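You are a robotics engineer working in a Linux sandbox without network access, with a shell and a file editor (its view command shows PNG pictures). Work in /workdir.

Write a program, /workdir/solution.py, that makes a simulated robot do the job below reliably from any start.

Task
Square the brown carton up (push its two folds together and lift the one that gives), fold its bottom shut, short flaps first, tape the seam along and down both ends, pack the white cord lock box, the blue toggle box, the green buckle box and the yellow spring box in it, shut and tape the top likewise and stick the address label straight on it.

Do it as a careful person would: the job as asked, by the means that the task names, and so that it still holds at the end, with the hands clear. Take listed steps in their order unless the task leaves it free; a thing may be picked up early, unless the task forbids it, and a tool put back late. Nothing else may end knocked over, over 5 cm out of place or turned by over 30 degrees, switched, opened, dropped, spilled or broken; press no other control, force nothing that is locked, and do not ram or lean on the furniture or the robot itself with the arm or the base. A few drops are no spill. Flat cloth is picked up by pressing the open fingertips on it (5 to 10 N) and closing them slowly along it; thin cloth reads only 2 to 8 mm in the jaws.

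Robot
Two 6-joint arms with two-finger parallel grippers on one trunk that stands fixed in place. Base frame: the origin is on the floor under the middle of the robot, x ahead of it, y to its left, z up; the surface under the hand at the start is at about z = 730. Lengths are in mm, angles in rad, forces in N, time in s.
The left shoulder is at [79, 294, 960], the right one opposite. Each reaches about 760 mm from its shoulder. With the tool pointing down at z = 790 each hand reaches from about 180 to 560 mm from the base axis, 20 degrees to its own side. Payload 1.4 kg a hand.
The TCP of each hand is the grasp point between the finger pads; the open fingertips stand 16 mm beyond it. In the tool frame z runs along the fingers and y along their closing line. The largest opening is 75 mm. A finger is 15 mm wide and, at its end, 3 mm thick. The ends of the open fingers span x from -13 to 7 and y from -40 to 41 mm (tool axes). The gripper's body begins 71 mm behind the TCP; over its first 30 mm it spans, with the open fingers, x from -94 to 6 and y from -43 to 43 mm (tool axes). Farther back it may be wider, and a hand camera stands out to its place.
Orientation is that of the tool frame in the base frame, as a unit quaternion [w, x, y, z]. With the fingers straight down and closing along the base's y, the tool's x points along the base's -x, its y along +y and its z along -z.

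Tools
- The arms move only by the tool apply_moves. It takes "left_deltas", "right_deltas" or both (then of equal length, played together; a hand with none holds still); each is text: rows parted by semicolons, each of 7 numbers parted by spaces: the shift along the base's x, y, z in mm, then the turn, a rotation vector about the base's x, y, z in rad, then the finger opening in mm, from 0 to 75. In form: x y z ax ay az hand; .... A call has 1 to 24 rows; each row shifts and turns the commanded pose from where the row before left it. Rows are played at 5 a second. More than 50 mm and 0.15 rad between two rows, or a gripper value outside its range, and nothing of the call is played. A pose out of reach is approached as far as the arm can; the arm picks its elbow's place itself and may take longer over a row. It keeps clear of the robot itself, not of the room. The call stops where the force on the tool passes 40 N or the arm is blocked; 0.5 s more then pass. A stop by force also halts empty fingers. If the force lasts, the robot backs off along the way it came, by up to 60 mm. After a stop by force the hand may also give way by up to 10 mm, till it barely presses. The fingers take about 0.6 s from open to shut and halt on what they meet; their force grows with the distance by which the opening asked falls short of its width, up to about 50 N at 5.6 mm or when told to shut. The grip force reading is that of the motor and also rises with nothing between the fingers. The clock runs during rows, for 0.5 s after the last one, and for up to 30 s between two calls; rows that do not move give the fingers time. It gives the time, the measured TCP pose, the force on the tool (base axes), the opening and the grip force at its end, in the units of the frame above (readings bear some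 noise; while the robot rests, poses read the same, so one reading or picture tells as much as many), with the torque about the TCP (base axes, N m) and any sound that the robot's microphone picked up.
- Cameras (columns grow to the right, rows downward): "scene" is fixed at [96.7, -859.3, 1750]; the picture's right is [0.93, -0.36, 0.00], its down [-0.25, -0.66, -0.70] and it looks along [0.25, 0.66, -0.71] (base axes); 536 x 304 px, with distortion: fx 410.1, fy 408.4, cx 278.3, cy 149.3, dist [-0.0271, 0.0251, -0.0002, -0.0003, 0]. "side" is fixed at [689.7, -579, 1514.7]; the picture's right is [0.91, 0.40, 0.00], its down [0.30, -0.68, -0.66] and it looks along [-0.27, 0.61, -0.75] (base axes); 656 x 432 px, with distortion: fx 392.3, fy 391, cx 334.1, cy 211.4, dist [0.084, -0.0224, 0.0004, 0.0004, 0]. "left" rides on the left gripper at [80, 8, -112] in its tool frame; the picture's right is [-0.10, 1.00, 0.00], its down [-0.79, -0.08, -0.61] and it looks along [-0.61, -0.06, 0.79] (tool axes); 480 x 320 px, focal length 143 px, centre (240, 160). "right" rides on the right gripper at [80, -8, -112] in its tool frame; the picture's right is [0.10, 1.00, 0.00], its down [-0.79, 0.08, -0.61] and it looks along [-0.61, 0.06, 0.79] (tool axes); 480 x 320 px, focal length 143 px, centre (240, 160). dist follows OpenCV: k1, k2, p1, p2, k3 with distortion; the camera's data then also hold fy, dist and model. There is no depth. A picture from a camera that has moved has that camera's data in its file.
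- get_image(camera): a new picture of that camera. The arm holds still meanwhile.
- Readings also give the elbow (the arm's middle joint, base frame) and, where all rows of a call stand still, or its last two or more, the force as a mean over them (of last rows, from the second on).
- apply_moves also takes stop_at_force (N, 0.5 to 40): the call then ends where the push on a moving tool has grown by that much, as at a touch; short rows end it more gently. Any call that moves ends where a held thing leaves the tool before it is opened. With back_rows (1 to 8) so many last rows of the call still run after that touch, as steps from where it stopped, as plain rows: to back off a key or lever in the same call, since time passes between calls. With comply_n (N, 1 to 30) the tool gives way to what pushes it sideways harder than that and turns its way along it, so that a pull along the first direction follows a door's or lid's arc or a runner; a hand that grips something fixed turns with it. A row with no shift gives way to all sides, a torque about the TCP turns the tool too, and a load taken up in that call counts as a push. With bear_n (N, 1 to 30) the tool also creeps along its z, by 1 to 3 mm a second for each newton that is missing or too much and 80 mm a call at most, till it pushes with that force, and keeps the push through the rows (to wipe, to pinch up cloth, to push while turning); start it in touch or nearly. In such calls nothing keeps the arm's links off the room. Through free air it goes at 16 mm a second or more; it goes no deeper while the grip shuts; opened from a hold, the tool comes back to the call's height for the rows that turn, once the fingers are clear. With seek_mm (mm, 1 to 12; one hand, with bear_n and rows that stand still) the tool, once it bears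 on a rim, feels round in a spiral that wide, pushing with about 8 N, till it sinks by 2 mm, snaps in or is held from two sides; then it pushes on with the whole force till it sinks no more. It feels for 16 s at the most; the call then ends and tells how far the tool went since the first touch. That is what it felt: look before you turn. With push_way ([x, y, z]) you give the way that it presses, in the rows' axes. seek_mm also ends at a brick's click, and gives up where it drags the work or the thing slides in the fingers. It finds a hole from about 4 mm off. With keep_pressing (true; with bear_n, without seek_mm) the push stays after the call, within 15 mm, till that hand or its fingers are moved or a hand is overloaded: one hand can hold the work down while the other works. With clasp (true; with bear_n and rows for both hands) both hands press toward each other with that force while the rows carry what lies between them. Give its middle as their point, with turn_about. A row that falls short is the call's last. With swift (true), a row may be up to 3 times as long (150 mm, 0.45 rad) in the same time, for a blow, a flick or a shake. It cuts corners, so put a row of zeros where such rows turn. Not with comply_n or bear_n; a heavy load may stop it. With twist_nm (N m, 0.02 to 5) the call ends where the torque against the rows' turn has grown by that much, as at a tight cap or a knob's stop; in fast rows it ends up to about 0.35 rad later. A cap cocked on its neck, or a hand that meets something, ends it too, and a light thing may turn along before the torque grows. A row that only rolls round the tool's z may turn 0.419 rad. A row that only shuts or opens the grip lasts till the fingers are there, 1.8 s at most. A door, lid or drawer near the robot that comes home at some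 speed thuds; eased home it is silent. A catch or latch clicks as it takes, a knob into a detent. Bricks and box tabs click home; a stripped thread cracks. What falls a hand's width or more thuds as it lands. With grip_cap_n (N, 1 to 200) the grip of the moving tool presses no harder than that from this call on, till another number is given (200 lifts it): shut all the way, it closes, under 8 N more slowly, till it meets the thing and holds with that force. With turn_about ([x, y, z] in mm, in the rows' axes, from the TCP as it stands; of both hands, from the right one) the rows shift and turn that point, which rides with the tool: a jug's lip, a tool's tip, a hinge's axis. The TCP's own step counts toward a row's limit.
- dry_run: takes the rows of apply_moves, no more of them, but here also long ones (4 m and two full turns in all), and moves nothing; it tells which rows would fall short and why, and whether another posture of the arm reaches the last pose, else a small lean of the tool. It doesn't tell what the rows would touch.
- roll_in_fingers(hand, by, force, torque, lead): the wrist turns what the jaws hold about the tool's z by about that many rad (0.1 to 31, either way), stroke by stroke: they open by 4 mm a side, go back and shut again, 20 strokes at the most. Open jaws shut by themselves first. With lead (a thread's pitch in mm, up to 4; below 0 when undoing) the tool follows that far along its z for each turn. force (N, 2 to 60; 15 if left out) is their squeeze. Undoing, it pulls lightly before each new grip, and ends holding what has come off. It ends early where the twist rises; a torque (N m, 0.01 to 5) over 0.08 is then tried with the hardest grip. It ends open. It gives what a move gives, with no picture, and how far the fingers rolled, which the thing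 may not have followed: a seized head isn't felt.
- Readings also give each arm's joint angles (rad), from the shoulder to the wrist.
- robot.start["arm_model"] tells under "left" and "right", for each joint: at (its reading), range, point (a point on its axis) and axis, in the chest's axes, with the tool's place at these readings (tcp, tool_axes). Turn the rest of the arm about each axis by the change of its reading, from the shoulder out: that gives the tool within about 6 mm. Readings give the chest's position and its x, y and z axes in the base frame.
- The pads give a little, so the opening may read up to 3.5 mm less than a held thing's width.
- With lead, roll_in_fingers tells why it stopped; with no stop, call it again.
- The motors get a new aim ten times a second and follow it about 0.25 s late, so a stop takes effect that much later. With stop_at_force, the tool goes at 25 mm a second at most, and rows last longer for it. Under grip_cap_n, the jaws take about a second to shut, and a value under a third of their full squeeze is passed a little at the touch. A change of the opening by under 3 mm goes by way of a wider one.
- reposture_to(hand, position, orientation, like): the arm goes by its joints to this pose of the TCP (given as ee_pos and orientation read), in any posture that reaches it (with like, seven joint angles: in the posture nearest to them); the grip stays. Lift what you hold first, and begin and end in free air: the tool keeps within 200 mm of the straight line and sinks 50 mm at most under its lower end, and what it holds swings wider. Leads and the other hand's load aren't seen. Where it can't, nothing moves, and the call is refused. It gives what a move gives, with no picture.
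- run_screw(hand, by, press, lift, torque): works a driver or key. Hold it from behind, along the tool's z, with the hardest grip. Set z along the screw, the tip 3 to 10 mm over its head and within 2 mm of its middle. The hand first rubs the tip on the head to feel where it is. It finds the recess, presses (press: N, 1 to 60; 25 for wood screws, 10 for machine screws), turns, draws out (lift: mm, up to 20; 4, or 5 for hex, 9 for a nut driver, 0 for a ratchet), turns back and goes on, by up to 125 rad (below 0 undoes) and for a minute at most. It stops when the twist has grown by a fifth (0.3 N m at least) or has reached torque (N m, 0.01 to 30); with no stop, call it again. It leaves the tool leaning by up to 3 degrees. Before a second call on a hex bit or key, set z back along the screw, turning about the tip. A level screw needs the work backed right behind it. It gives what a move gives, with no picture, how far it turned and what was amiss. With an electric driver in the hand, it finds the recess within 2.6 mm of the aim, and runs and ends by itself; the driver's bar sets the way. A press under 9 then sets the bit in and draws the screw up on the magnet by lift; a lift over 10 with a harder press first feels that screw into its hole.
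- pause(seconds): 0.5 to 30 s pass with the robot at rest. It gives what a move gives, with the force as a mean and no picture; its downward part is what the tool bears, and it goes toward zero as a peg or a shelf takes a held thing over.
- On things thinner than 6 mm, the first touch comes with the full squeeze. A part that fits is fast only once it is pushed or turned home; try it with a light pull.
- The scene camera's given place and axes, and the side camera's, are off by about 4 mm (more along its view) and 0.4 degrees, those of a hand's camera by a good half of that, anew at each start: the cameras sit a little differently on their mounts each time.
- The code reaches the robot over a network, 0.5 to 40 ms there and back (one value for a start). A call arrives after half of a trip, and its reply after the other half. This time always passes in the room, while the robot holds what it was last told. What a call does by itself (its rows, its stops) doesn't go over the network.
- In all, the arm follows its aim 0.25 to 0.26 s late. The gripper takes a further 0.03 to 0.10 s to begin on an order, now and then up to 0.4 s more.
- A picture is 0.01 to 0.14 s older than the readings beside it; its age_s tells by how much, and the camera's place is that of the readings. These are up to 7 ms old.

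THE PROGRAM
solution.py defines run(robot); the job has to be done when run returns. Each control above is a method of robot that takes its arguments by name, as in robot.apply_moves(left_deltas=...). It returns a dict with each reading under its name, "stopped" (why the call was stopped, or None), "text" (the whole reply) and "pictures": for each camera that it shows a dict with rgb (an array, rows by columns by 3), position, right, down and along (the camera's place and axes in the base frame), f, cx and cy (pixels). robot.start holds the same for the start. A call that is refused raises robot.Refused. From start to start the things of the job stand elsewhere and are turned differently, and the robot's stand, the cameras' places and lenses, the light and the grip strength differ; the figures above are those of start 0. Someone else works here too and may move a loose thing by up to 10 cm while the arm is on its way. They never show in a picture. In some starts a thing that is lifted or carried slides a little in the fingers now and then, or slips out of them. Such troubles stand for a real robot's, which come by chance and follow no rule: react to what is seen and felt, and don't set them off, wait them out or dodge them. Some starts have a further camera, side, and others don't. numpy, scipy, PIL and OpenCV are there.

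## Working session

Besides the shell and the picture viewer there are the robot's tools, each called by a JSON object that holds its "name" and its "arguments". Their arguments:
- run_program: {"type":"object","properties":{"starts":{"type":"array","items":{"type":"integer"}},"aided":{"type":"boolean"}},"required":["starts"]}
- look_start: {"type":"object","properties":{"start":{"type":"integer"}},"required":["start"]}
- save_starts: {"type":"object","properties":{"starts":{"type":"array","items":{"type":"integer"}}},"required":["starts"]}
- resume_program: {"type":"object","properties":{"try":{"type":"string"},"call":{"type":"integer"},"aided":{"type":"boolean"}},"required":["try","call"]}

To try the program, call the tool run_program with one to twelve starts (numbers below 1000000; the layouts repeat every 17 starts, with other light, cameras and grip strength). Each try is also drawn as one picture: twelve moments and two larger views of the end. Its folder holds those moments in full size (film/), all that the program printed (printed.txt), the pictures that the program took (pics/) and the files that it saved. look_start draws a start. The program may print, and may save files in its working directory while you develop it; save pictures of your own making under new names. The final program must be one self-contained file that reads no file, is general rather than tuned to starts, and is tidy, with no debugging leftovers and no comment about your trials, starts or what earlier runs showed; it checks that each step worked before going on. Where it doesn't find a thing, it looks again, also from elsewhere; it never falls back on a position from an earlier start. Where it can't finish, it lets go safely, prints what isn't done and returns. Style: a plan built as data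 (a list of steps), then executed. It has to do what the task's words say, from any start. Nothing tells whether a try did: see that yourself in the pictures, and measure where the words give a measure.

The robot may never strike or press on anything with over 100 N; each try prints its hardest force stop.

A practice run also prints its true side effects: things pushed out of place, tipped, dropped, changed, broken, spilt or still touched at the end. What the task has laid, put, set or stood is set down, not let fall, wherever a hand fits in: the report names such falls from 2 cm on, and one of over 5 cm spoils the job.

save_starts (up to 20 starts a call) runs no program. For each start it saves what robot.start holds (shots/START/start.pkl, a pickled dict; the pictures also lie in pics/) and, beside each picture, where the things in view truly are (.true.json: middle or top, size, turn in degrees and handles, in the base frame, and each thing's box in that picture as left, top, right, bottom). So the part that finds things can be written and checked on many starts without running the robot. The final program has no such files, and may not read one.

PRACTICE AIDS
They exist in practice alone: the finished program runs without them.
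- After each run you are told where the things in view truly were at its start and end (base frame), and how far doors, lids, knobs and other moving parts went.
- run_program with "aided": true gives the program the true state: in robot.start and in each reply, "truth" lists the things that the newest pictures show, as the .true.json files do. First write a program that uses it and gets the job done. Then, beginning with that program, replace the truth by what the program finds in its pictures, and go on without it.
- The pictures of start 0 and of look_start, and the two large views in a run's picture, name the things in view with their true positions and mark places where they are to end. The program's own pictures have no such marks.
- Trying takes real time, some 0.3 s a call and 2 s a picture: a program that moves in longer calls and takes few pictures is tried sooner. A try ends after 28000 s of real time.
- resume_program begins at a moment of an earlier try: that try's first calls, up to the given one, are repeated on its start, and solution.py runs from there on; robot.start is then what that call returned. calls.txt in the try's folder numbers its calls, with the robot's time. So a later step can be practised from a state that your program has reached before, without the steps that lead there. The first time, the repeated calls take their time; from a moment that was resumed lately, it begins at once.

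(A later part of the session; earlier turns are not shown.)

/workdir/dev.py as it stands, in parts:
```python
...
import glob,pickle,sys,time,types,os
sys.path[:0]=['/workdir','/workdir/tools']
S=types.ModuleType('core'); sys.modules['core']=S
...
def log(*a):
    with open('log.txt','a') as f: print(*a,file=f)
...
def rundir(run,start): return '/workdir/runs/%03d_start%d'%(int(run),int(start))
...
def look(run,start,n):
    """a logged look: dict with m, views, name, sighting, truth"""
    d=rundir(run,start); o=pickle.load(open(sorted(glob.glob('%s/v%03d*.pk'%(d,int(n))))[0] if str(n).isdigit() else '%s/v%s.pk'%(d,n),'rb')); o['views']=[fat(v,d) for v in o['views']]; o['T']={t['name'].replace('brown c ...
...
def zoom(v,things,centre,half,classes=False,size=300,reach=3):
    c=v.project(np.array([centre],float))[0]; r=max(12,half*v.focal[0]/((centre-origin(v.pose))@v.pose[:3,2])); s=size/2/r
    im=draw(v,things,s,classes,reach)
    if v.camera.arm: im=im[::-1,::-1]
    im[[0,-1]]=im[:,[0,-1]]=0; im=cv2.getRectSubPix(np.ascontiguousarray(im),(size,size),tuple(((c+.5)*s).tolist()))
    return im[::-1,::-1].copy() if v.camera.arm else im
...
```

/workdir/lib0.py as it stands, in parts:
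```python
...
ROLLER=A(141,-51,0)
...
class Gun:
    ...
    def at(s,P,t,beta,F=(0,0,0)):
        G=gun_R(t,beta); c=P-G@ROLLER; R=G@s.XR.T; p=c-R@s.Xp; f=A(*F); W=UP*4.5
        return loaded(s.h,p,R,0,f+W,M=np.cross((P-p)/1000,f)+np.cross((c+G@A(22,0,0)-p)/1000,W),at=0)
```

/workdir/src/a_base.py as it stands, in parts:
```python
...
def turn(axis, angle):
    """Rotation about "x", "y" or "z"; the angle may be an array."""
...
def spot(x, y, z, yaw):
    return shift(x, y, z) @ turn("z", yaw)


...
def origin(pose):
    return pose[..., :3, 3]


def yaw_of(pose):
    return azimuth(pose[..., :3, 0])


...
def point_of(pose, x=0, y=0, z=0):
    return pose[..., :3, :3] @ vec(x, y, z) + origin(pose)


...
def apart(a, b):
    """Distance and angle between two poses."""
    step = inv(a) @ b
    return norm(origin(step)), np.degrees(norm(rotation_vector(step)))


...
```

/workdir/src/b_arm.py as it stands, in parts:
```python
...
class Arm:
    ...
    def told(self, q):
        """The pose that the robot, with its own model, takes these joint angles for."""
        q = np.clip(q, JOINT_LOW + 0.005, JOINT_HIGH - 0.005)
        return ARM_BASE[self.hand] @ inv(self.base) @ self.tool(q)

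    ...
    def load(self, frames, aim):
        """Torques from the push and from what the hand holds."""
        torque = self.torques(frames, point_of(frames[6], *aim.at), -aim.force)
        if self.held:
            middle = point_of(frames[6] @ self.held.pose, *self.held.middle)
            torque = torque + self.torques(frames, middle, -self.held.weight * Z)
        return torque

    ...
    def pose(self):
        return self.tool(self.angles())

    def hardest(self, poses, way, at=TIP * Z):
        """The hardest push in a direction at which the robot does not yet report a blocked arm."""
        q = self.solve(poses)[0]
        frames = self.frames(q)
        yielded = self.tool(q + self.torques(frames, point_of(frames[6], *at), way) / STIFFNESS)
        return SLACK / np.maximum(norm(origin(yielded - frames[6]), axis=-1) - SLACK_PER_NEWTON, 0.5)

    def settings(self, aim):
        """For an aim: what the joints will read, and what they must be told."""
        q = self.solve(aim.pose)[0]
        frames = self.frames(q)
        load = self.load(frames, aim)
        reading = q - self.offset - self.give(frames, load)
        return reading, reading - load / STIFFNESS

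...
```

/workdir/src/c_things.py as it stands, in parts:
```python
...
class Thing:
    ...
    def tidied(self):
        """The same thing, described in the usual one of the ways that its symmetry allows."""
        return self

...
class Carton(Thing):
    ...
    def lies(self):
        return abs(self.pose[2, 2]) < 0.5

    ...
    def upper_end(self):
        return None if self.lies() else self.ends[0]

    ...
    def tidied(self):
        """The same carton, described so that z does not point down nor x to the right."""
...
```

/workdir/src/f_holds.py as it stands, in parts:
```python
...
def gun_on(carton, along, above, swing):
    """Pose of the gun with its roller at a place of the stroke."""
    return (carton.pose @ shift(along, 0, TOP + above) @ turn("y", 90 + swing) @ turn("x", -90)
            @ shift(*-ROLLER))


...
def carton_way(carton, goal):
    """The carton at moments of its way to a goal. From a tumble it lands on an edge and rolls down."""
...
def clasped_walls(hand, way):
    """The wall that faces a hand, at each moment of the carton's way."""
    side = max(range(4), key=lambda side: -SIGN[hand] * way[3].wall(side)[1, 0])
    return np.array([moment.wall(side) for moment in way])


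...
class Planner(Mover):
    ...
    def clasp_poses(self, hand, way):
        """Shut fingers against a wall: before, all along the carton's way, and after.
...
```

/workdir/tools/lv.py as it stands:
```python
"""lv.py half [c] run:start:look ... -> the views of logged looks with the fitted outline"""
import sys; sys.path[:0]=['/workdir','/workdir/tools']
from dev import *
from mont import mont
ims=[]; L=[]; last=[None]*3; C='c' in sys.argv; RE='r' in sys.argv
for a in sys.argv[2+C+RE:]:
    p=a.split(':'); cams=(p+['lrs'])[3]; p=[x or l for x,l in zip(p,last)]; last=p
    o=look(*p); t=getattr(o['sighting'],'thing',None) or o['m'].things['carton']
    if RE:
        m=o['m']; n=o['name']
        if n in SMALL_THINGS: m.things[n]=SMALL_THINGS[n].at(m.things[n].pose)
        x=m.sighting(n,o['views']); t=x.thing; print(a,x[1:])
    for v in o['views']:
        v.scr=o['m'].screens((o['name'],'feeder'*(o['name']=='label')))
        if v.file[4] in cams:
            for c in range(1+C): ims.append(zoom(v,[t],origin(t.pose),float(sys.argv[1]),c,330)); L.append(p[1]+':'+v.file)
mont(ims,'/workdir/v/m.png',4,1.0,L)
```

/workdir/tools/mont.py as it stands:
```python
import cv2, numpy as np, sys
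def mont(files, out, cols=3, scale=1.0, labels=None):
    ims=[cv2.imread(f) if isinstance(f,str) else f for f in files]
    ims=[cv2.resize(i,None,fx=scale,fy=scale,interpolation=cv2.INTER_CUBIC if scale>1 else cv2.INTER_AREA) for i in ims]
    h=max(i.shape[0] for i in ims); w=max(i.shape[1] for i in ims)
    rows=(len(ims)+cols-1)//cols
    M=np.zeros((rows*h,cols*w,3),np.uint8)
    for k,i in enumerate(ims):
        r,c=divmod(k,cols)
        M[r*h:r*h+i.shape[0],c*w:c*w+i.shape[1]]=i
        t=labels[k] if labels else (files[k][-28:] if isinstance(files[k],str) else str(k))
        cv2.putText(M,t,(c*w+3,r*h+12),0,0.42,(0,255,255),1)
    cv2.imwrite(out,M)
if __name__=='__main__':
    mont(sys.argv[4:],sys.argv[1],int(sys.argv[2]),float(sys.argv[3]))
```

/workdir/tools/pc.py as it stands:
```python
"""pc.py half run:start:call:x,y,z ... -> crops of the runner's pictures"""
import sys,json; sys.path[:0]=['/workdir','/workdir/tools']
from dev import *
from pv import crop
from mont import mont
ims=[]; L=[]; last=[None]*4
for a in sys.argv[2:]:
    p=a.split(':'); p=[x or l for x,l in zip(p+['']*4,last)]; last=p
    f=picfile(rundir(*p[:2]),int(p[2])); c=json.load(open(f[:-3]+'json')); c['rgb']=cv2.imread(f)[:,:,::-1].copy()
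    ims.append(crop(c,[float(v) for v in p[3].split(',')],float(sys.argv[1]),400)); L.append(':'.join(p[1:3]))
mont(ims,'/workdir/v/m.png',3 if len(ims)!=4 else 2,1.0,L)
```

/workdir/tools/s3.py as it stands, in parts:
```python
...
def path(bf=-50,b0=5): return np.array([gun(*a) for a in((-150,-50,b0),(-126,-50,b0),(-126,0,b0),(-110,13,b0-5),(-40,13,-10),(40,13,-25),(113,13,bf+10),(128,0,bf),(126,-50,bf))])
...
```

```bash
cd /workdir && export OMP_NUM_THREADS=1; sed -n '358,360p' runs/078_start0/calls.txt | cut -c1-400; cat > /tmp/a.py <<'E'
import sys; sys.path[:0]=['/workdir','/workdir/tools']
from dev import *
for f in sorted(glob.glob('/workdir/runs/078*/v*righ.pk')):
    o=pickle.load(open(f,'rb')); m=o['m']; a=m.arms['right']; c=m.things['carton']; a.held=a.held.at(inv(a.pose())@o['sighting'].thing.pose)
    txt=f[23:-7]+' yaw %.0f'%yaw_of(c.pose)
    for pl,off,F in(('rise',(0,-22,0),5*c.pose[:3,0]),('tacked',(0,0,0),-6.5*Z)):
        aim=Aim(gun_on(c,*np.add(STROKE[pl],off))@inv(a.held.pose),0,F,point_of(a.held.pose,*ROLLER)); r,t=a.settings(aim)
        txt+=' | %.0fmm %.0fdeg dq %s'%(*apart(a.told(r),a.told(t)),((t-r)*100).round())
        if pl=='rise': txt+=' q %s'%t[3:].round(2)
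    L=m.arms['left']; print(txt.replace('. ',' '),'Lmax %.0f'%L.hardest(L.aim.pose,-Z),'inhand %.0f %.0f'%apart(a.held.pose,inv(TAPING_GRIP)))
E
python /tmp/a.py | sed -E 's/ +/ /g'
```

```text
358 626.6 s apply_moves
359 628.9 s apply_moves
360 631.9 s apply_moves
0/v306 yaw 107 | 46mm 10deg dq [ 2 -2 -2 -8 -8 11.] q [-0.8 1.3 0.1] | 22mm 5deg dq [ 0 1 1 5 0 -3.] Lmax 8 inhand 3 1
0/v352 yaw 105 | 56mm 13deg dq [ 2 -2 -3 -11 -8 11.] q [-0.8 1.5 0.1] | 23mm 5deg dq [ 0 1 1 6 -0 -3.] Lmax 17 inhand 2 1
1/v273 yaw 121 | 39mm 8deg dq [ 3 -2 -1 -3 -9 11.] q [-0.6 0.9 0.1] | 18mm 3deg dq [ 0 1 1 4 0 -3.] Lmax 6 inhand 2 5
10/v292 yaw 104 | 55mm 12deg dq [ 3 -2 -2 -10 -8 11.] q [-0.8 1.4 0.2] | 24mm 5deg dq [ 0 1 1 5 0 -3.] Lmax 9 inhand 3 1
10/v351 yaw 90 | 69mm 17deg dq [ 2 -2 -4 -15 -8 11.] q [-0.9 2 0.2] | 24mm 6deg dq [ 0 1 1 6 -0 -3.] Lmax 21 inhand 4 1
12/v279 yaw 87 | 63mm 18deg dq [ 2 -2 -4 -16 -8 11.] q [-0.7 2.2 0.1] | 19mm 6deg dq [ 0 1 1 6 -0 -3.] Lmax 26 inhand 8 1
12/v364 yaw 141 | 36mm 8deg dq [ 3 -2 -1 -2 -8 11.] q [-0.8 0.8 0.1] | 16mm 3deg dq [ 0 1 1 3 -0 -3.] Lmax 7 inhand 6 1
12/v414 yaw 142 | 37mm 8deg dq [ 3 -2 -1 -3 -8 11.] q [-0.8 0.9 0.1] | 16mm 3deg dq [ 0 1 1 3 -0 -3.] Lmax 14 inhand 7 1
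3/v273 yaw 102 | 63mm 15deg dq [ 2 -2 -3 -13 -8 11.] q [-0.8 1.8 0.1] | 23mm 6deg dq [ 0 1 1 6 -0 -3.] Lmax 16 inhand 5 1
3/v357 yaw 132 | 44mm 9deg dq [ 3 -3 -1 -4 -8 11.] q [-0.7 1 0.1] | 19mm 3deg dq [ 0 1 1 4 -0 -3.] Lmax 7 inhand 3 0
3/v410 yaw 135 | 44mm 9deg dq [ 3 -3 -1 -4 -8 11.] q [-0.7 1 0.1] | 19mm 3deg dq [ 0 1 1 4 0 -3.] Lmax 7 inhand 4 2
3/v463 yaw 136 | 45mm 9deg dq [ 3 -3 -2 -4 -8 11.] q [-0.7 1 0.1] | 19mm 3deg dq [ 0 1 1 4 -0 -3.] Lmax 12 inhand 5 1
5/v257 yaw 81 | 63mm 19deg dq [ 2 -2 -4 -16 -8 11.] q [-0.8 2.3 0.1] | 18mm 6deg dq [ 0 1 1 6 -0 -3.] Lmax 23 inhand 9 1
5/v352 yaw 130 | 44mm 9deg dq [ 3 -3 -1 -4 -8 11.] q [-0.7 1 0.1] | 19mm 3deg dq [ 0 1 1 4 0 -3.] Lmax 7 inhand 4 2
9/v233 yaw 103 | 62mm 14deg dq [ 3 -2 -3 -12 -8 11.] q [-0.8 1.6 0.1] | 24mm 6deg dq [ 0 1 1 6 -0 -3.] Lmax 16 inhand 4 1
9/v319 yaw 133 | 43mm 8deg dq [ 3 -3 -1 -3 -8 11.] q [-0.7 0.9 0.1] | 18mm 3deg dq [ 0 1 1 3 -0 -3.] Lmax 7 inhand 3 1
9/v369 yaw 137 | 42mm 8deg dq [ 3 -3 -1 -3 -8 11.] q [-0.7 0.8 0.1] | 18mm 3deg dq [ 0 1 1 3 -0 -3.] Lmax 5 inhand 3 1
9/v435 yaw 106 | 60mm 13deg dq [ 3 -3 -3 -11 -8 11.] q [-0.8 1.5 0.1] | 24mm 5deg dq [ 0 1 1 5 -0 -3.] Lmax 44 inhand 7 1
9/v472 yaw 106 | 61mm 13deg dq [ 3 -3 -3 -11 -8 11.] q [-0.8 1.5 0.1] | 24mm 5deg dq [ 0 1 1 5 -0 -3.] Lmax 44 inhand 8 1
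9/v509 yaw 106 | 61mm 13deg dq [ 3 -3 -3 -11 -8 11.] q [-0.8 1.5 0.1] | 24mm 5deg dq [ 0 1 1 5 -0 -3.] Lmax 37 inhand 5 1
9/v839 yaw 104 | 61mm 14deg dq [ 3 -3 -3 -12 -8 11.] q [-1.2 1.6 0.1] | 24mm 5deg dq [ 0 1 1 5 -0 -3.] Lmax 16 inhand 6 1
9/v939 yaw 88 | 72mm 19deg dq [ 2 -3 -4 -17 -8 11.] q [-1.1 2.3 0.2] | 22mm 6deg dq [ 0 1 1 6 -0 -3.] Lmax 44 inhand 7 2
```

```bash
cd /workdir && export OMP_NUM_THREADS=1; tools/lg 78 7 . 283 330 | cut -c1-120; tools/lg 78 10 . 405 437 | cut -c1-120; cat > /tmp/a.py <<'E'
import sys; sys.path[:0]=['/workdir','/workdir/tools']
from dev import *
from mont import mont
ims=[]
for s,P in((7,(464,-399,776)),(10,(557,-241,793))):
    F=sorted(glob.glob(rundir(78,s)+'/v*guns.pk'))
    o=look(78,s,os.path.basename(F[-1])[1:-3]); print(o['T'].get('red tape gun'))
    for v in o['views']: ims.append(zoom(v,[],P,230,False,330))
mont(ims,'/workdir/v/m.png',4,1.0,['']*20)
E
python /tmp/a.py
```

```text
#289 see carton 248/13 d0.9 lrs 411,2/93 sk3 [68 52 90 55] err [-5 3 0] -0.2 sk3 fl[99 53 99 53]
#289 see gun 194/24 d0.7 lrs 392,-380/74 err [-8 2 0] -0.0
#294 confirm gun 126/17 d0.6 lrs 393,-382/74 err [-7 0 0] 0.2
 !! 300 stopped in row 8 (right hand): the held thing left the tool; the commanded pose is now the measured one
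#300 TROUBLE tape the bottom from one end: the arm stopped (stopped in row 8 (right hand): the held thing left the tool;
#309 see carton 247/12 d0.9 lrs 411,2/93 sk3 [72 53 90 55] err [-5 3 0] -0.0 sk3 fl[99 53 99 53]
#309 see gun 33/154 d1.9 lrs 464,-340/78 err [0 59 -17] -13.5 tilt 90
#314 see gun 59/251 d1.9 slrs 456,-342/82 err [-8 57 -17] -9.1 tilt 90
#319 see gun 44/343 d1.3 slrs 441,-337/89 err [-23 62 -17] -2.1 tilt 90
#324 see gun 53/336 d1.4 slrs 442,-340/87 err [-22 59 -17] -3.8 tilt 90
#329 see gun 66/293 d1.3 slrs 466,-341/76 err [2 58 -17] -14.6 tilt 90
#329 TROUBLE tape the bottom from one end: the gun is not to be seen
END step 7 troubles #329 sim 575 real 984 cpu 73 pics 113
#407 see carton 145/5 d1.0 lrs 459,16/98 sk3 [90 54 90 49] err [6 -2 0] 0.1 sk3 fl[99 53 99 48]
#407 see gun 174/17 d0.8 lrs 475,-386/53 err [6 -3 0] 0.0
#412 confirm gun 81/12 d0.6 lrs 477,-385/53 err [8 -2 0] -0.2
 !! 417 heard: thud
 !! 418 stopped in row 3 (right hand): the held thing left the tool; the commanded pose is now the measured one
#418 TROUBLE tape the bottom from one end: the arm stopped (stopped in row 3 (right hand): the held thing left the tool;
#427 see carton 153/6 d1.0 lrs 453,50/95 sk3 [90 54 90 50] err [6 -1 0] 0.4 sk3 fl[99 53 99 48]
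#427 see gun 28/129 d1.9 lrs 533,-196/105 err [-39 61 -20] -26.7 tilt 90
#432 see gun 24/202 d1.6 slrs 535,-212/93 err [-37 45 -20] -38.9 tilt 90
#437 see gun 27/154 d2.0 slrs 556,-240/95 err [-1 1 -34] -36.8 tilt 90
#437 TROUBLE tape the bottom from one end: the gun is not to be seen
END step 7 troubles #437 sim 762 real 1324 cpu 76 pics 145
{'name': 'red tape gun', 'centre': [464.0, -399.0, 776.0], 'size': [307.0, 125.0, 58.0], 'yaw': 91.0, 'tilt': 90, 'foot_top_z': [696.0, 855.0], 'handles': [[465.0, -490.0, 748.0]]}
{'name': 'red tape gun', 'centre': [557.0, -241.0, 793.0], 'size': [307.0, 125.0, 58.0], 'yaw': 132.0, 'tilt': 90, 'foot_top_z': [728.0, 858.0], 'handles': [[620.0, -310.0, 812.0]]}
```

View /workdir/v/m.png

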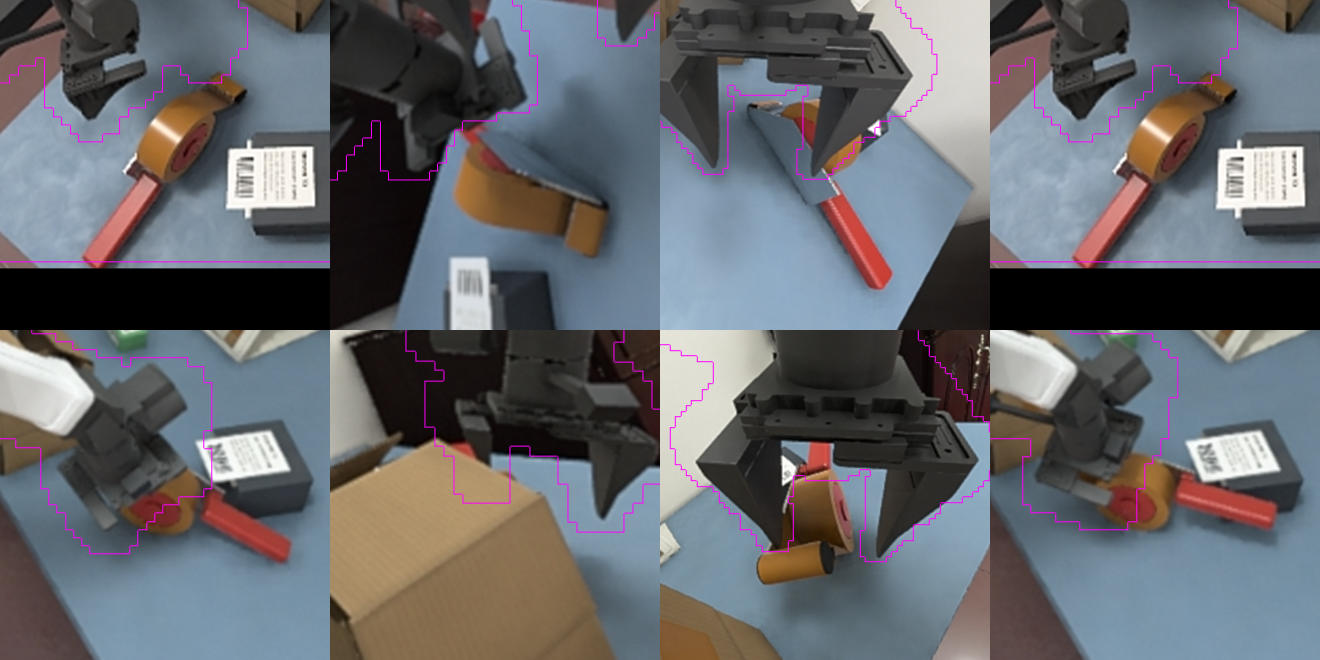

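```bash
cd /workdir && tools/lg 78 9 . 540 945 | grep -vE 'steer|confirm (gun|blue|yellow|green)|see gun' | cut -c1-135 | sed -E 's/confirm carton/cc/; s/see carton/sc/; s/ real .*//; s/ d[0-9.]+ / /'
```

```text
#542 sc 146/15 ls 448,-11/107 sk3 [90 90 90 90] err [-4 3 0] 0.1 sk3 fl[99 90 nan 90]
#542 tape [6 6 6 6 6 6 6 7 7 7]
== 10 lay the carton on its side #542 921s
#542 confirm white 26/7 ls 368,217/-74 err [-4 3 0] 0.6
#543 clasp 425,-20/90 [30, 30]
#550 cc 150/9 lrs 445,-11/106 sk3 [90 90 90 90] err [-6 2 0] -0.6 sk3 fl[99 90 99 90]
#557 sc 173/13 lrs 422,-20/90 sk3 [90 90 90 90] err [-5 2 0] 0.1 sk3 fl[99 90 99 90]
#557 confirm white 25/2 lrs 366,218/-76 err [-6 4 0] -0.8
#557 clasp 425,-20/90 [30, 30]
#563 cc 159/15 lrs 422,-20/89 sk4 [90 90 90 90] err [-5 2 0] -0.9 sk3 fl[nan 90 99 90]
#570 sc 128/4 lrs 427,-20/87 sk3 [90 90 90 90] lies err [-4 2 1] 0.2 sk-3
== 11 stand the carton top up #570 964s
#570 confirm white 16/0 lrs 367,218/-75 err [-5 4 0] 0.2
#570 clasp 410,15/90 [16, 30]
#576 cc 194/23 lrs 427,-22/87 sk4 [90 90 90 90] lies err [-5 1 1] -0.8 sk-3
#583 sc 86/7 lrs 405,16/88 sk-4 [0 1 -6 -2] err [-5 4 0] 0.1 sk-3
== 12 pack box 1 of 4 #583 991s
#583 see white 23/0 lrs 366,219/-75 err [-6 5 0] 0.0
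#589 confirm white 28/9 lrs 366,217/-75 err [-6 3 0] -0.1
 !! 595 heard: crack
#602 held left 23/15 lrs 403,-33/2 err [-6 2 1] 1.2 tilt 26
#607 cc 155/11 lrs 405,14/88 sk-2 err [-5 2 0] 0.2 sk-3
#608 in L[-2 1 1][-2 0 0] R[0 -2 -3][1 0 0] true 411,12/88 sk-3
#615 packed white 9/4 lrs 395,-35/-8 err [-11 5 8] -4.3 tilt 3
== 13 pack box 2 of 4 #615 1035s
#615 sc 166/7 lrs 405,14/88 sk-2 err [-5 2 0] 0.3 sk-3
#615 clasp 410,-30/90 [30, 30]
#622 cc 165/9 lrs 405,13/88 sk-3 [-4 0 0 -2] err [-5 1 0] -0.1 sk-3
#629 sc 167/12 lrs 410,-31/89 sk-3 [-5 0 0 -2] err [-5 0 0] -0.3 sk-3
#629 see blue 13/15 rs 284,328/7 err [-8 6 0] -6.6
#634 see blue 75/23 slrs 285,329/14 err [-7 7 0] 0.0
#643 put blue 320,330/25
#652 see blue 97/18 lrs 319,331/26 err [-6 4 0] 0.5
#668 held left 25/19 lrs 401,-16/-1 err [-3 3 -1] -0.1 tilt 26
#673 cc 143/7 lrs 411,-29/89 sk-2 [-1 0 -2 -3] err [-4 2 0] -0.0 sk-3
#674 in L[-3 1 1][-1 1 2] R[3 -1 -3][0 0 0] true 415,-31/89 sk-3
#681 packed blue 22/27 lrs 394,-23/8 err [-8 -7 11] 10.3 tilt 8
== 14 pack box 3 of 4 #681 1118s
#681 sc 151/6 lrs 411,-29/89 sk-2 [-1 0 -1 -3] err [-4 2 0] 0.1 sk-3
#681 see green 94/2 lrs 543,246/-122 err [-4 3 0] 0.1
#697 held left 28/24 lrs 410,-83/-174 err [-5 4 2] 1.1 tilt 28
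#702 cc 145/15 lrs 409,-28/89 sk-2 err [-6 3 0] 0.1 sk-3
#703 in L[-1 1 1][0 -1 0] R[0 -1 -1][0 0 -1] true 415,-31/89 sk-3
#710 packed green 19/8 lrs 398,-86/172 err [-15 3 9] -3.2
== 15 pack box 4 of 4 #710 1156s
#710 sc 165/4 lrs 410,-30/89 sk-2 err [-5 1 0] 0.1 sk-3
#710 see yellow 47/35 rs 428,349/-71 err [-6 4 0] -0.0
#715 see yellow 82/33 slrs 428,352/-71 err [-6 7 0] 0.1
#734 held left 39/22 lrs 401,-27/-176 err [-4 3 1] 1.9 tilt 27
#739 cc 164/11 lrs 409,-30/89 sk-2 err [-6 1 0] 0.4 sk-3
#740 in L[-2 3 -1][0 0 0] R[1 -2 0][0 -1 0] true 415,-31/89 sk-3
#747 packed yellow 43/23 lrs 390,-30/178 err [-10 -1 8] 0.5 tilt 7
== 16 fold the short top flaps #747 1202s
#747 sc 180/4 lrs 410,-30/90 sk-2 err [-5 1 0] 0.6 sk-3
#753 cc 172/10 lrs 411,-30/89 sk-3 [-2 0 -5 -3] err [-4 1 0] -0.3 sk-3
#755 short held L[0 7 2][1 -4 6] R[-1 -6 -2][-1 -1 9]
#760 sc 183/8 lrs 410,-30/89 sk-3 [92 0 56 -2] err [-5 1 0] 0.1 sk-3 fl[100 0 57 0]
== 17 fold the far top flap #760 1236s
#766 cc 104/5 lrs 412,-30/90 sk-2 [92 -1 57 1] err [-3 1 0] 0.7 sk-3 fl[100 0 57 0]
#768 fold 58 6.0 L[-3 4 -8][6 1 1] R[56 -6 7][0 0 12]
#769 fold 66 7.0 L[27 1 18][5 1 8] R[37 1 6][0 1 15]
#770 fold 69 8.6 L[25 1 20][3 1 10] R[25 3 5][0 3 16]
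#771 fold 70 10.4 L[25 0 19][3 1 11] R[21 4 5][0 0 16]
#772 fold 72 12.2 L[23 0 18][3 1 11] R[17 5 5][-1 1 19]
#773 fold 88 12.3 L[18 1 2][4 -2 7] R[14 5 5][0 2 16]
#775 long held L[17 2 0][2 -1 9] R[12 7 5][1 2 17] true 415,-31/89 sk-3 [100 0 97 91]
#782 sc 117/6 lrs 410,-28/89 sk-3 [90 -1 90 51] err [-5 3 0] -0.0 sk-3 fl[100 0 85 51]
== 18 fold the near top flap #782 1282s
#788 cc 104/4 lrs 411,-31/89 sk-3 [90 1 90 50] err [-4 0 0] -0.1 sk-3 fl[100 0 85 51]
#790 fold 15 8.1 L[-2 4 -3][8 0 0] R[-6 -3 -5][-10 0 4]
#791 fold 27 8.6 L[-3 4 -3][7 0 -2] R[-11 -2 -3][-9 -1 3]
#792 fold 53 7.4 L[-4 4 -3][7 0 0] R[1 -2 -7][-7 0 1]
#793 fold 79 6.1 L[-5 5 -3][4 0 0] R[-3 -1 -9][-5 0 4]
#794 fold 89 6.9 L[0 5 -3][2 0 -1] R[-8 -1 1][-1 -1 12]
#796 long held L[-1 4 -3][1 0 0] R[-8 -1 1][-2 0 12] true 411,-32/92 sk-2 [100 90 90 51]
#803 sc 115/4 lrs 407,-32/92 sk-2 [90 51 90 49] err [-4 0 0] -0.0 sk-2 fl[100 52 88 51]
== 19 tape the top from one end #803 1322s
#803 clasp 440,0/105 [30, 27]
#809 cc 175/17 lrs 406,-31/92 sk-2 [90 52 90 49] err [-5 1 0] -0.1 sk-2 fl[100 52 88 51]
#816 sc 152/18 lrs 442,4/103 sk-3 [90 51 90 48] err [-6 1 0] -0.2 sk-2 fl[100 52 88 51]
#834 cc 98/9 ls 443,4/104 sk-1 [90 50 90 50] err [-4 1 0] 0.0 sk-2 fl[100 52 88 51]
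#838 cc 75/6 ls 443,4/104 sk-1 [90 90 90 90] err [-4 1 0] 0.5 sk-2 fl[100 90 90 90]
#839 held right 77/48 lrs 486,-205/80 err [-5 -1 -4] 3.1 tilt 92
#855 tacked L[-3 3 1][0 0 18] R[5 -8 -3][0 -2 2]
 !! 861 heard: snap
#861 cut L[-1 2 -2][1 -1 0] R[4 -1 4][0 -2 1] true 448,3/104 sk-2 [100 90 90 90] roller [129 -5 2] swing -24 axis [1 57 -1]
#863 put gun 380,-390/69
#872 sc 156/11 ls 444,5/104 sk-2 [90 90 90 90] err [-4 2 0] 0.0 sk-2 fl[100 90 90 90]
#872 tape [5 5 6 6 6 6 6 7 7 7]
== 20 turn the carton round #872 1446s
#873 clasp 460,0/45 [25, 22]
#879 cc 148/12 lrs 442,4/103 sk-2 [90 90 90 90] err [-5 1 0] -0.3 sk-2 fl[100 90 90 90]
#886 sc 146/7 lrs 460,-2/48 sk-1 [90 90 90 90] err [-4 2 0] 0.3 sk-2 fl[99 90 90 90]
#886 clasp 450,0/-50 [30, 20]
#893 cc 91/3 lrs 460,-2/48 sk-3 [90 90 90 90] err [-4 2 0] 0.5 sk-2 fl[nan 90 90 90]
#900 sc 110/0 lrs 445,4/143 sk-2 [90 90 90 90] err [-3 2 0] -0.3 sk-2 fl[90 90 99 90]
== 21 tape the top from the other end #900 1492s
#900 clasp 440,90/90 [23, 10]
#908 cc 112/24 lrs 443,1/144 sk-1 [90 90 90 90] err [-5 -1 0] -0.2 sk-2 fl[90 90 99 90]
#915 sc 151/15 lrs 441,88/88 sk-1 [90 90 90 90] err [-3 2 0] 0.3 sk-2 fl[90 90 99 90]
#934 cc 71/4 ls 438,87/87 sk-2 [90 90 90 90] err [-6 2 0] -0.6 sk-2 fl[90 90 99 90]
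#938 cc 62/1 ls 439,87/88 sk-2 [90 90 90 90] err [-5 1 0] 0.1 sk-2 fl[90 90 99 90]
#939 held right 42/53 rs 430,-123/40 err [-5 -1 -3] -23.7 tilt 92
#939 TROUBLE tape the top from the other end: the gun has slid in the fingers
END step 21 troubles #939 sim 1560
```

```bash
cd /workdir && cat > tools/lh <<'E'
#!/bin/bash
# lh run start from to [exclude pattern]: very compact log
/workdir/tools/lg $1 $2 . $3 $4 | grep -vE "${5:-steer|confirm (gun|blue|yellow|green|white)|see gun}" | sed -E 's/confirm carton/cc/; s/see carton/sc/; s/ real .*//; s/ d[0-9.]+ / /; s/ \[90 90 90 90\]//; s/; the commanded pose.*//' | cut -c1-150
E
chmod +x tools/lh; tools/lh 78 12 455 520; echo; tools/lh 78 0 186 232; echo; tools/lh 78 7 180 192; echo; tools/lh 78 3 688 737; export OMP_NUM_THREADS=1; python tools/lv.py 170 c 78:9:435righ ::233righ:r
```

```text
#455 cc 127/25 lrs 373,16/144 sk2 err [-7 3 0] 1.2 sk3 fl[99 90 100 90]
#462 sc 144/41 lrs 428,-15/92 sk3 err [-7 5 0] 0.6 sk3 fl[99 90 100 90]
#462 clasp 425,25/90 [30, 30]
#468 cc 126/52 lrs 428,-15/92 sk3 err [-7 5 0] 0.8 sk3 fl[99 90 100 90]
#475 sc 114/14 lrs 427,27/90 sk3 lies err [-6 2 2] 0.2 sk-3
== 11 stand the carton top up #475 870s
#475 clasp 410,15/90 [26, 19]
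#482 cc 167/32 lrs 424,27/91 sk2 lies err [-9 3 2] 1.2 sk-3
#489 sc 94/6 lrs 404,20/94 sk-2 [0 -4 -1 0] lies err [-4 5 2] 1.7 sk-3
#489 TROUBLE stand the carton top up: not yet as it should be
#489 clasp 410,15/105 [15, 16]
#495 cc 135/25 lrs 401,18/93 sk-1 lies err [-7 3 2] 0.5 sk-3
#502 sc 69/33 lrs 323,-5/104 sk3 lies err [-78 -14 0] 0.5 sk-3
#507 sc 59/22 slrs 393,7/103 sk-3 [0 -3 13 4] lies err [-8 -2 5] -0.9 sk-3
#507 TROUBLE stand the carton top up: not yet as it should be
#507 clasp 425,25/90 [30, 30]
#513 cc 56/43 lrs 396,9/104 sk-1 [0 -7 13 2] lies err [-6 1 5] -0.3 sk-3
#520 sc 91/21 lrs 430,24/90 sk-1 [0 -5 13 0] lies err [-6 1 4] -0.4 sk-3
#520 TROUBLE stand the carton top up: not yet as it should be
END step 11 troubles #520 sim 986

#186 sc 193/0 lrs 412,-91/101 sk3 [92 -2 92 -2] err [4 2 0] 0.0 sk2 fl[100 -1 100 -1]
== 5 fold the far bottom flap #186 318s
#194 cc 165/13 lrs 413,-91/101 sk2 [92 1 92 -2] err [5 2 0] -0.7 sk2 fl[100 -1 100 -1]
#196 fold 23 7.1 L[-4 0 -3][6 0 2] R[2 -1 -3][-5 0 -2]
#197 fold 39 7.1 L[6 4 -3][7 0 3] R[2 0 -3][-6 -2 -1]
#198 fold 44 8.5 L[16 6 5][6 0 4] R[2 0 -3][-6 -1 0]
#199 fold 46 10.2 L[19 6 8][6 -1 4] R[2 0 -3][-4 -1 0]
#200 fold 48 12.0 L[19 6 8][6 0 4] R[2 0 -3][-4 0 0]
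#201 fold 49 13.9 L[20 6 8][6 0 3] R[3 0 -3][-5 -2 -1]
#202 fold 50 15.0 L[21 10 5][6 1 2] R[3 0 -3][-6 -1 -2]
#203 fold 51 15.0 L[22 10 6][6 2 4] R[3 0 -3][-5 -1 -2]
#204 fold 50 15.0 L[22 9 7][5 0 4] R[3 0 -3][-6 0 -2]
#205 fold 50 15.0 L[22 10 6][6 1 3] R[3 0 -3][-5 -1 0]
#206 fold 50 15.0 L[22 10 6][5 1 3] R[3 0 -3][-6 -2 -2]
#207 fold 50 15.0 L[22 10 6][6 0 2] R[3 0 -3][-6 0 0]
#208 failed L[26 7 18][5 1 5] R[6 0 -1][-5 -1 -2] true 413,-91/102 sk2 [100 -1 100 60]
#209 TROUBLE fold the far bottom flap: the long flap does not fold
#219 sc 177/19 lrs 404,-83/110 sk3 [92 0 92 29] err [4 3 0] 0.2 sk2 fl[99 -1 99 30]
#226 cc 145/14 lrs 404,-83/110 sk2 [92 -5 92 30] err [4 3 0] -0.3 sk2 fl[99 -1 99 30]
#228 fold 53 6.0 L[-21 -4 -11][4 0 2] R[22 9 13][-3 -1 -1]
#229 fold 78 6.0 L[3 4 -3][3 0 4] R[16 10 11][-1 -1 -1]
#230 fold 84 7.3 L[6 5 5][1 3 11] R[5 5 2][0 0 0]
#232 long held L[6 5 5][1 1 10] R[4 4 0][1 0 0] true 417,-81/108 sk3 [99 -1 99 85]

#185 cc 130/9 lrs 410,-51/101 sk3 [90 0 90 52] err [-5 1 0] 0.2 sk3 fl[100 0 100 53]
#187 fold 21 7.4 L[-2 1 -4][-8 0 2] R[-4 1 -2][9 2 0]
#188 fold 47 6.2 L[4 3 -1][-5 1 4] R[-6 0 -2][6 1 1]
#189 fold 71 6.0 L[2 2 -4][-2 0 3] R[-6 -1 -2][4 1 -1]
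#190 fold 90 6.0 L[-2 0 0][0 -1 8] R[-6 -1 -3][0 -1 -1]
 !! 191 left hand out of reach, approached as far as the arm can: row 1 (row 1: the arm would meet the other arm; short by 8.0 mm and 0.035 rad)
#191 TROUBLE fold the near bottom flap: the arm stopped (out of reach)

#692 cc 141/3 lrs 380,-28/89 sk-3 err [5 -2 0] 0.0 sk-3
#694 short held L[-2 6 -1][1 -6 5] R[-4 -2 -2][-2 -1 8]
#699 sc 158/3 lrs 378,-27/89 sk-3 [92 -1 50 0] err [3 -1 0] -0.2 sk-2 fl[100 0 57 0]
== 17 fold the far top flap #699 1162s
#705 cc 139/8 lrs 379,-27/88 sk-3 [92 -1 50 -2] err [4 -1 0] -0.3 sk-2 fl[100 0 57 0]
 !! 706 right hand out of reach, approached as far as the arm can: row 13 (row 13: the arm would meet the robot's body; short by 8.0 mm and 0.035 rad)
#706 TROUBLE fold the far top flap: the arm stopped (out of reach)
 !! 711 right hand out of reach, approached as far as the arm can: row 14 (row 14: the arm would meet the robot's body; short by 6.0 mm and 0.017 rad)
#715 sc 182/15 lrs 366,-66/95 sk-3 [92 -2 56 1] err [3 -2 0] -0.2 sk-2 fl[100 -2 57 1]
#722 cc 100/1 lrs 366,-65/95 sk-4 [92 -2 58 1] err [3 -1 0] 0.1 sk-2 fl[100 -2 57 1]
#724 fold 56 6.0 L[-5 3 -6][6 1 3] R[52 2 7][-1 2 10]
#725 fold 63 7.1 L[29 2 17][6 2 8] R[32 5 6][0 2 16]
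#726 fold 65 8.9 L[33 1 19][5 2 9] R[27 6 6][0 1 15]
#727 fold 65 10.9 L[33 0 20][4 2 10] R[26 5 5][0 2 16]
#728 fold 66 12.8 L[34 0 19][5 2 10] R[26 5 5][-1 1 15]
#729 fold 66 14.8 L[35 0 19][4 2 10] R[26 5 5][-1 2 16]
#730 fold 65 15.0 L[35 -1 20][4 2 8] R[26 5 6][-2 2 15]
#731 fold 65 15.0 L[35 -1 19][5 3 9] R[26 5 6][-1 2 15]
#732 fold 66 15.0 L[34 0 18][4 1 9] R[26 5 6][0 3 15]
#733 fold 67 15.0 L[34 0 19][5 2 9] R[26 5 6][-1 2 16]
#734 fold 68 15.0 L[34 -1 18][4 0 9] R[27 5 6][-1 1 15]
#735 fold 67 15.0 L[35 -1 19][4 2 10] R[26 5 6][0 1 16]
#736 failed L[36 -1 23][5 1 10] R[29 6 6][-1 1 15] true 353,-65/99 sk-2 [100 -1 97 43]
#737 TROUBLE fold the far top flap: the long flap does not fold
END step 17 troubles #737 sim 1221
```

View /workdir/v/m.png

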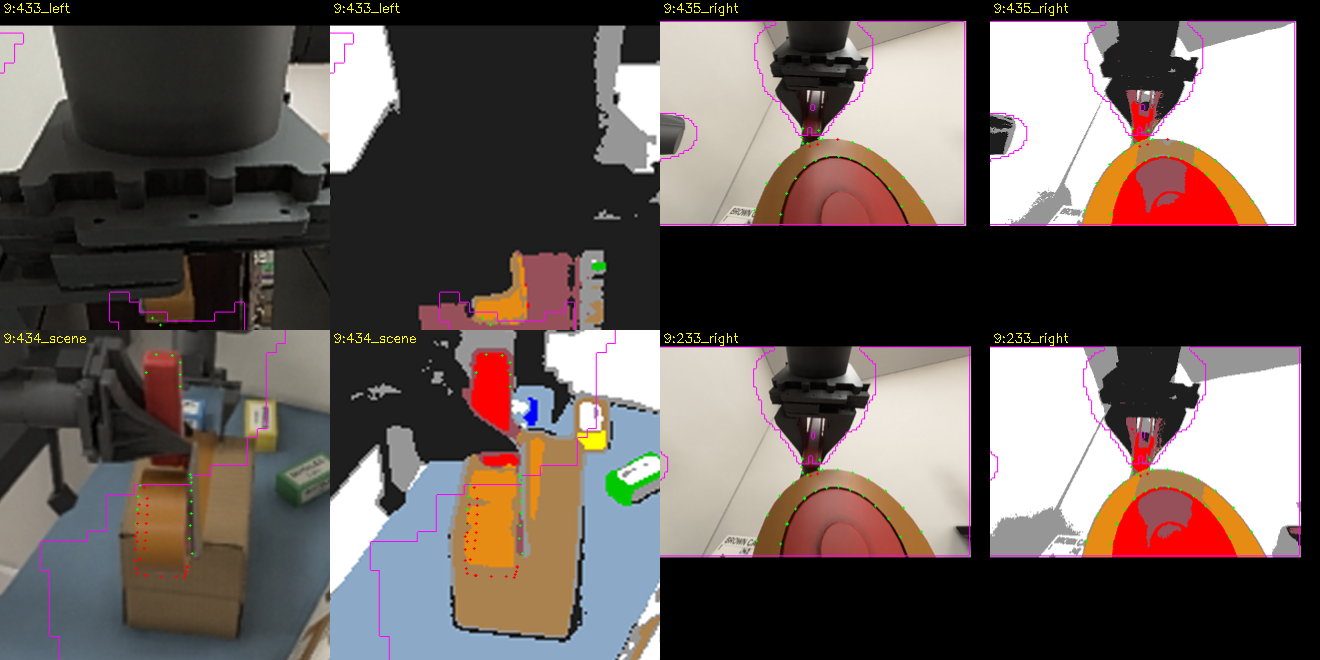

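```bash
cd /workdir && export OMP_NUM_THREADS=1; grep -h 'out of reach' runs/*/printed.txt runs/07*/log.txt | cut -c1-420 | sort -u | awk 'NR%3==1' | head -6; grep -n "out of reach" lib0.py | cut -c1-250; cat > /tmp/a.py <<'E'
import sys; sys.path[:0]=['/workdir','/workdir/tools']
from dev import *
for s in (12,9,3,0,1,5,7,10):
  L=open(rundir(78,s)+'/log.txt').read().split('\n')
  for i,l in enumerate(L):
    if ' clasp ' not in l: continue
    n=[x for x in L[i:] if 'confirm carton' in x][0].split()[0][1:]; o=pickle.load(open(rundir(78,s)+'/v%03dcarc.pk'%int(n),'rb')); m=o['m']; c=o['sighting'].thing
    nx=[x for x in L[i:] if 'see carton' in x][0]; st=[x for x in L[:i] if x.startswith('==')][-1].split()[1]
    if c.lies() or 'lies' in nx:
        x,y,yaw=map(float,l.split()[2].replace('/',',').split(','))
        for tb in(90,-90):
            g=c.at(c.pose@turn('x',tb))
            if g.tidied().upper_end()=={'3':'bottom','11':'top'}.get(st): break
        g=g.at(spot(x,y,0,yaw)@inv(spot(*origin(g.pose)[:2],0,yaw_of(g.pose)))@g.pose); way=carton_way(c,g); txt=''
        for h in HANDS:
            ch=m.clasp_poses(h,way); w=clasped_walls(h,way)[:,:3,0]; txt+=' %s slant %.0f max %s'%(h[0],np.degrees(np.arccos(-ch.poses[1][:3,2]@w[0])),m.arms[h].hardest(ch.poses[1:-1],-w)[[0,3,-1]].round())
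        print(s,'step',st,'tumble',tb,'OK' if c.lies()!=('lies' in nx) else 'FAIL',txt,'z %.0f'%c.pose[2,3])
E
python /tmp/a.py; python tools/pc.py 200 78:0:208:413,-91,900 78:3:736:353,-65,830 78:9:775:415,-31,830
```

```text
    raise Trouble(f"the arm stopped ({self.reply['stopped'] or 'out of reach'})")
  !! 193 right hand out of reach, approached as far as the arm can: row 1 (row 1: the arm would meet the other arm; short by 9.0 mm and 0.017 rad)
  !! 711 right hand out of reach, approached as far as the arm can: row 14 (row 14: the arm would meet the robot's body; short by 6.0 mm and 0.017 rad)
  !! left hand out of reach, approached as far as the arm can: row 2 (row 2: the arm can't take that pose from this posture; short by 10.0 mm and 0.017 rad)
  !! left hand out of reach, approached as far as the arm can: row 5 (row 5: joint 4 at its end (1 is at the shoulder); short by 9.0 mm and 0.035 rad)
  !! right hand out of reach, approached as far as the arm can: row 1 (row 1: joint 6 at its end (1 is at the shoulder); short by 10.0 mm and 0.035 rad)
76:            if 'out of reach' in s.last['text']:
12 step 3 tumble 90 OK  l slant 38 max [44. 44. 44.] r slant 29 max [44. 44. 44.] z 808
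12 step 10 tumble 90 OK  l slant 38 max [44. 44. 44.] r slant 50 max [44. 44. 44.] z 852
12 step 11 tumble 90 FAIL  l slant 50 max [44. 44. 44.] r slant 50 max [44. 44. 44.] z 810
12 step 11 tumble 90 FAIL  l slant 50 max [44. 44. 44.] r slant 50 max [44. 44. 44.] z 810
12 step 11 tumble 90 FAIL  l slant 38 max [44. 44. 44.] r slant 50 max [44. 44. 44.] z 814
9 step 3 tumble 90 OK  l slant 38 max [44. 44. 44.] r slant 50 max [44. 44. 44.] z 808
9 step 10 tumble 90 OK  l slant 38 max [44. 44. 44.] r slant 38 max [44. 44. 44.] z 852
9 step 11 tumble 90 OK  l slant 50 max [44. 44. 44.] r slant 50 max [44. 44. 44.] z 810
3 step 3 tumble 90 OK  l slant 38 max [44. 44. 44.] r slant 50 max [44. 44. 44.] z 808
3 step 10 tumble 90 OK  l slant 38 max [44. 44. 44.] r slant 38 max [44. 44. 44.] z 852
3 step 11 tumble 90 OK  l slant 50 max [44. 44. 44.] r slant 50 max [44. 44. 44.] z 808
0 step 3 tumble 90 OK  l slant 38 max [44. 44. 44.] r slant 50 max [44. 44. 44.] z 808
1 step 3 tumble 90 OK  l slant 38 max [44. 44. 44.] r slant 38 max [44. 44. 44.] z 808
5 step 3 tumble 90 OK  l slant 38 max [44. 44. 44.] r slant 38 max [44. 44. 44.] z 808
7 step 3 tumble 90 OK  l slant 38 max [44. 44. 44.] r slant 50 max [44. 44. 44.] z 808
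10 step 3 tumble 90 OK  l slant 38 max [44. 44. 44.] r slant 38 max [44. 44. 44.] z 808Traceback (most recent call last):
  File "/workdir/tools/pc.py", line 9, in <module>
    f=picfile(rundir(*p[:2]),int(p[2])); c=json.load(open(f[:-3]+'json')); c['rgb']=cv2.imread(f)[:,:,::-1].copy()
  File "/workdir/dev.py", line 124, in picfile
    return F[calls.index(n)-len(calls)]
             ~~~~~~~~~~~^^^
ValueError: 208 is not in list
```

View /workdir/v/m.png

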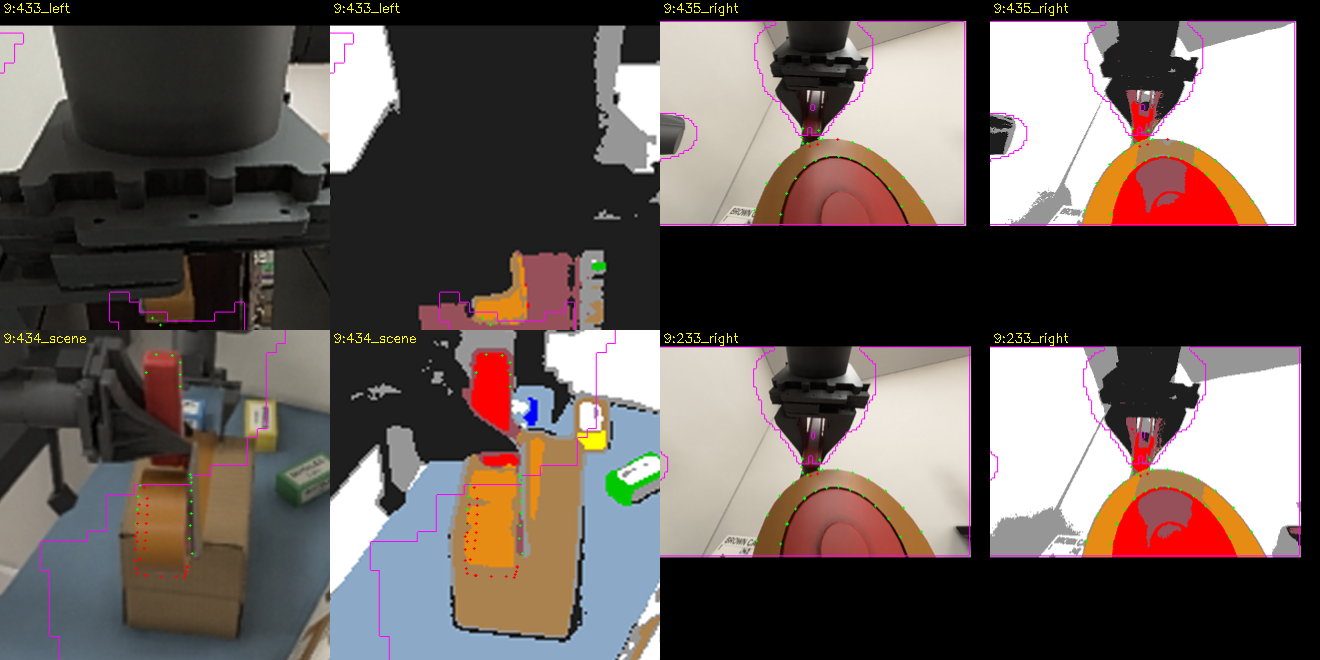

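```bash
cd /workdir && export OMP_NUM_THREADS=1; sed -n 74,80p lib0.py | cut -c1-250; python tools/pc.py 200 78:0:209:413,-91,900 78:3:737:353,-65,830 78:9:776:415,-31,830; cp v/m.png v/m1.png; python tools/lv.py 230 78:12:482carc:s ::489cars:s ::502cars:s ::520cars:s; python - <<'E'
import cv2,numpy as np
a,b=cv2.imread('/workdir/v/m1.png'),cv2.imread('/workdir/v/m.png'); b=cv2.resize(b,(a.shape[1],b.shape[0]*a.shape[1]//b.shape[1])); cv2.imwrite('/workdir/v/m.png',np.vstack([a,b]))
E
```

```text
            s.last=s.r.apply_moves(**{h+'_deltas':'; '.join(' '.join('%.5f'%v for v in r) for r in rows[h][k:k+24]) for h in rows},**kw); s.n+=1
            s.extra()
            if 'out of reach' in s.last['text']:
                for h in T: s.cmd[h][:2]=s.pose(h)
                break
            if s.last['stopped']:
                for h in T:
```

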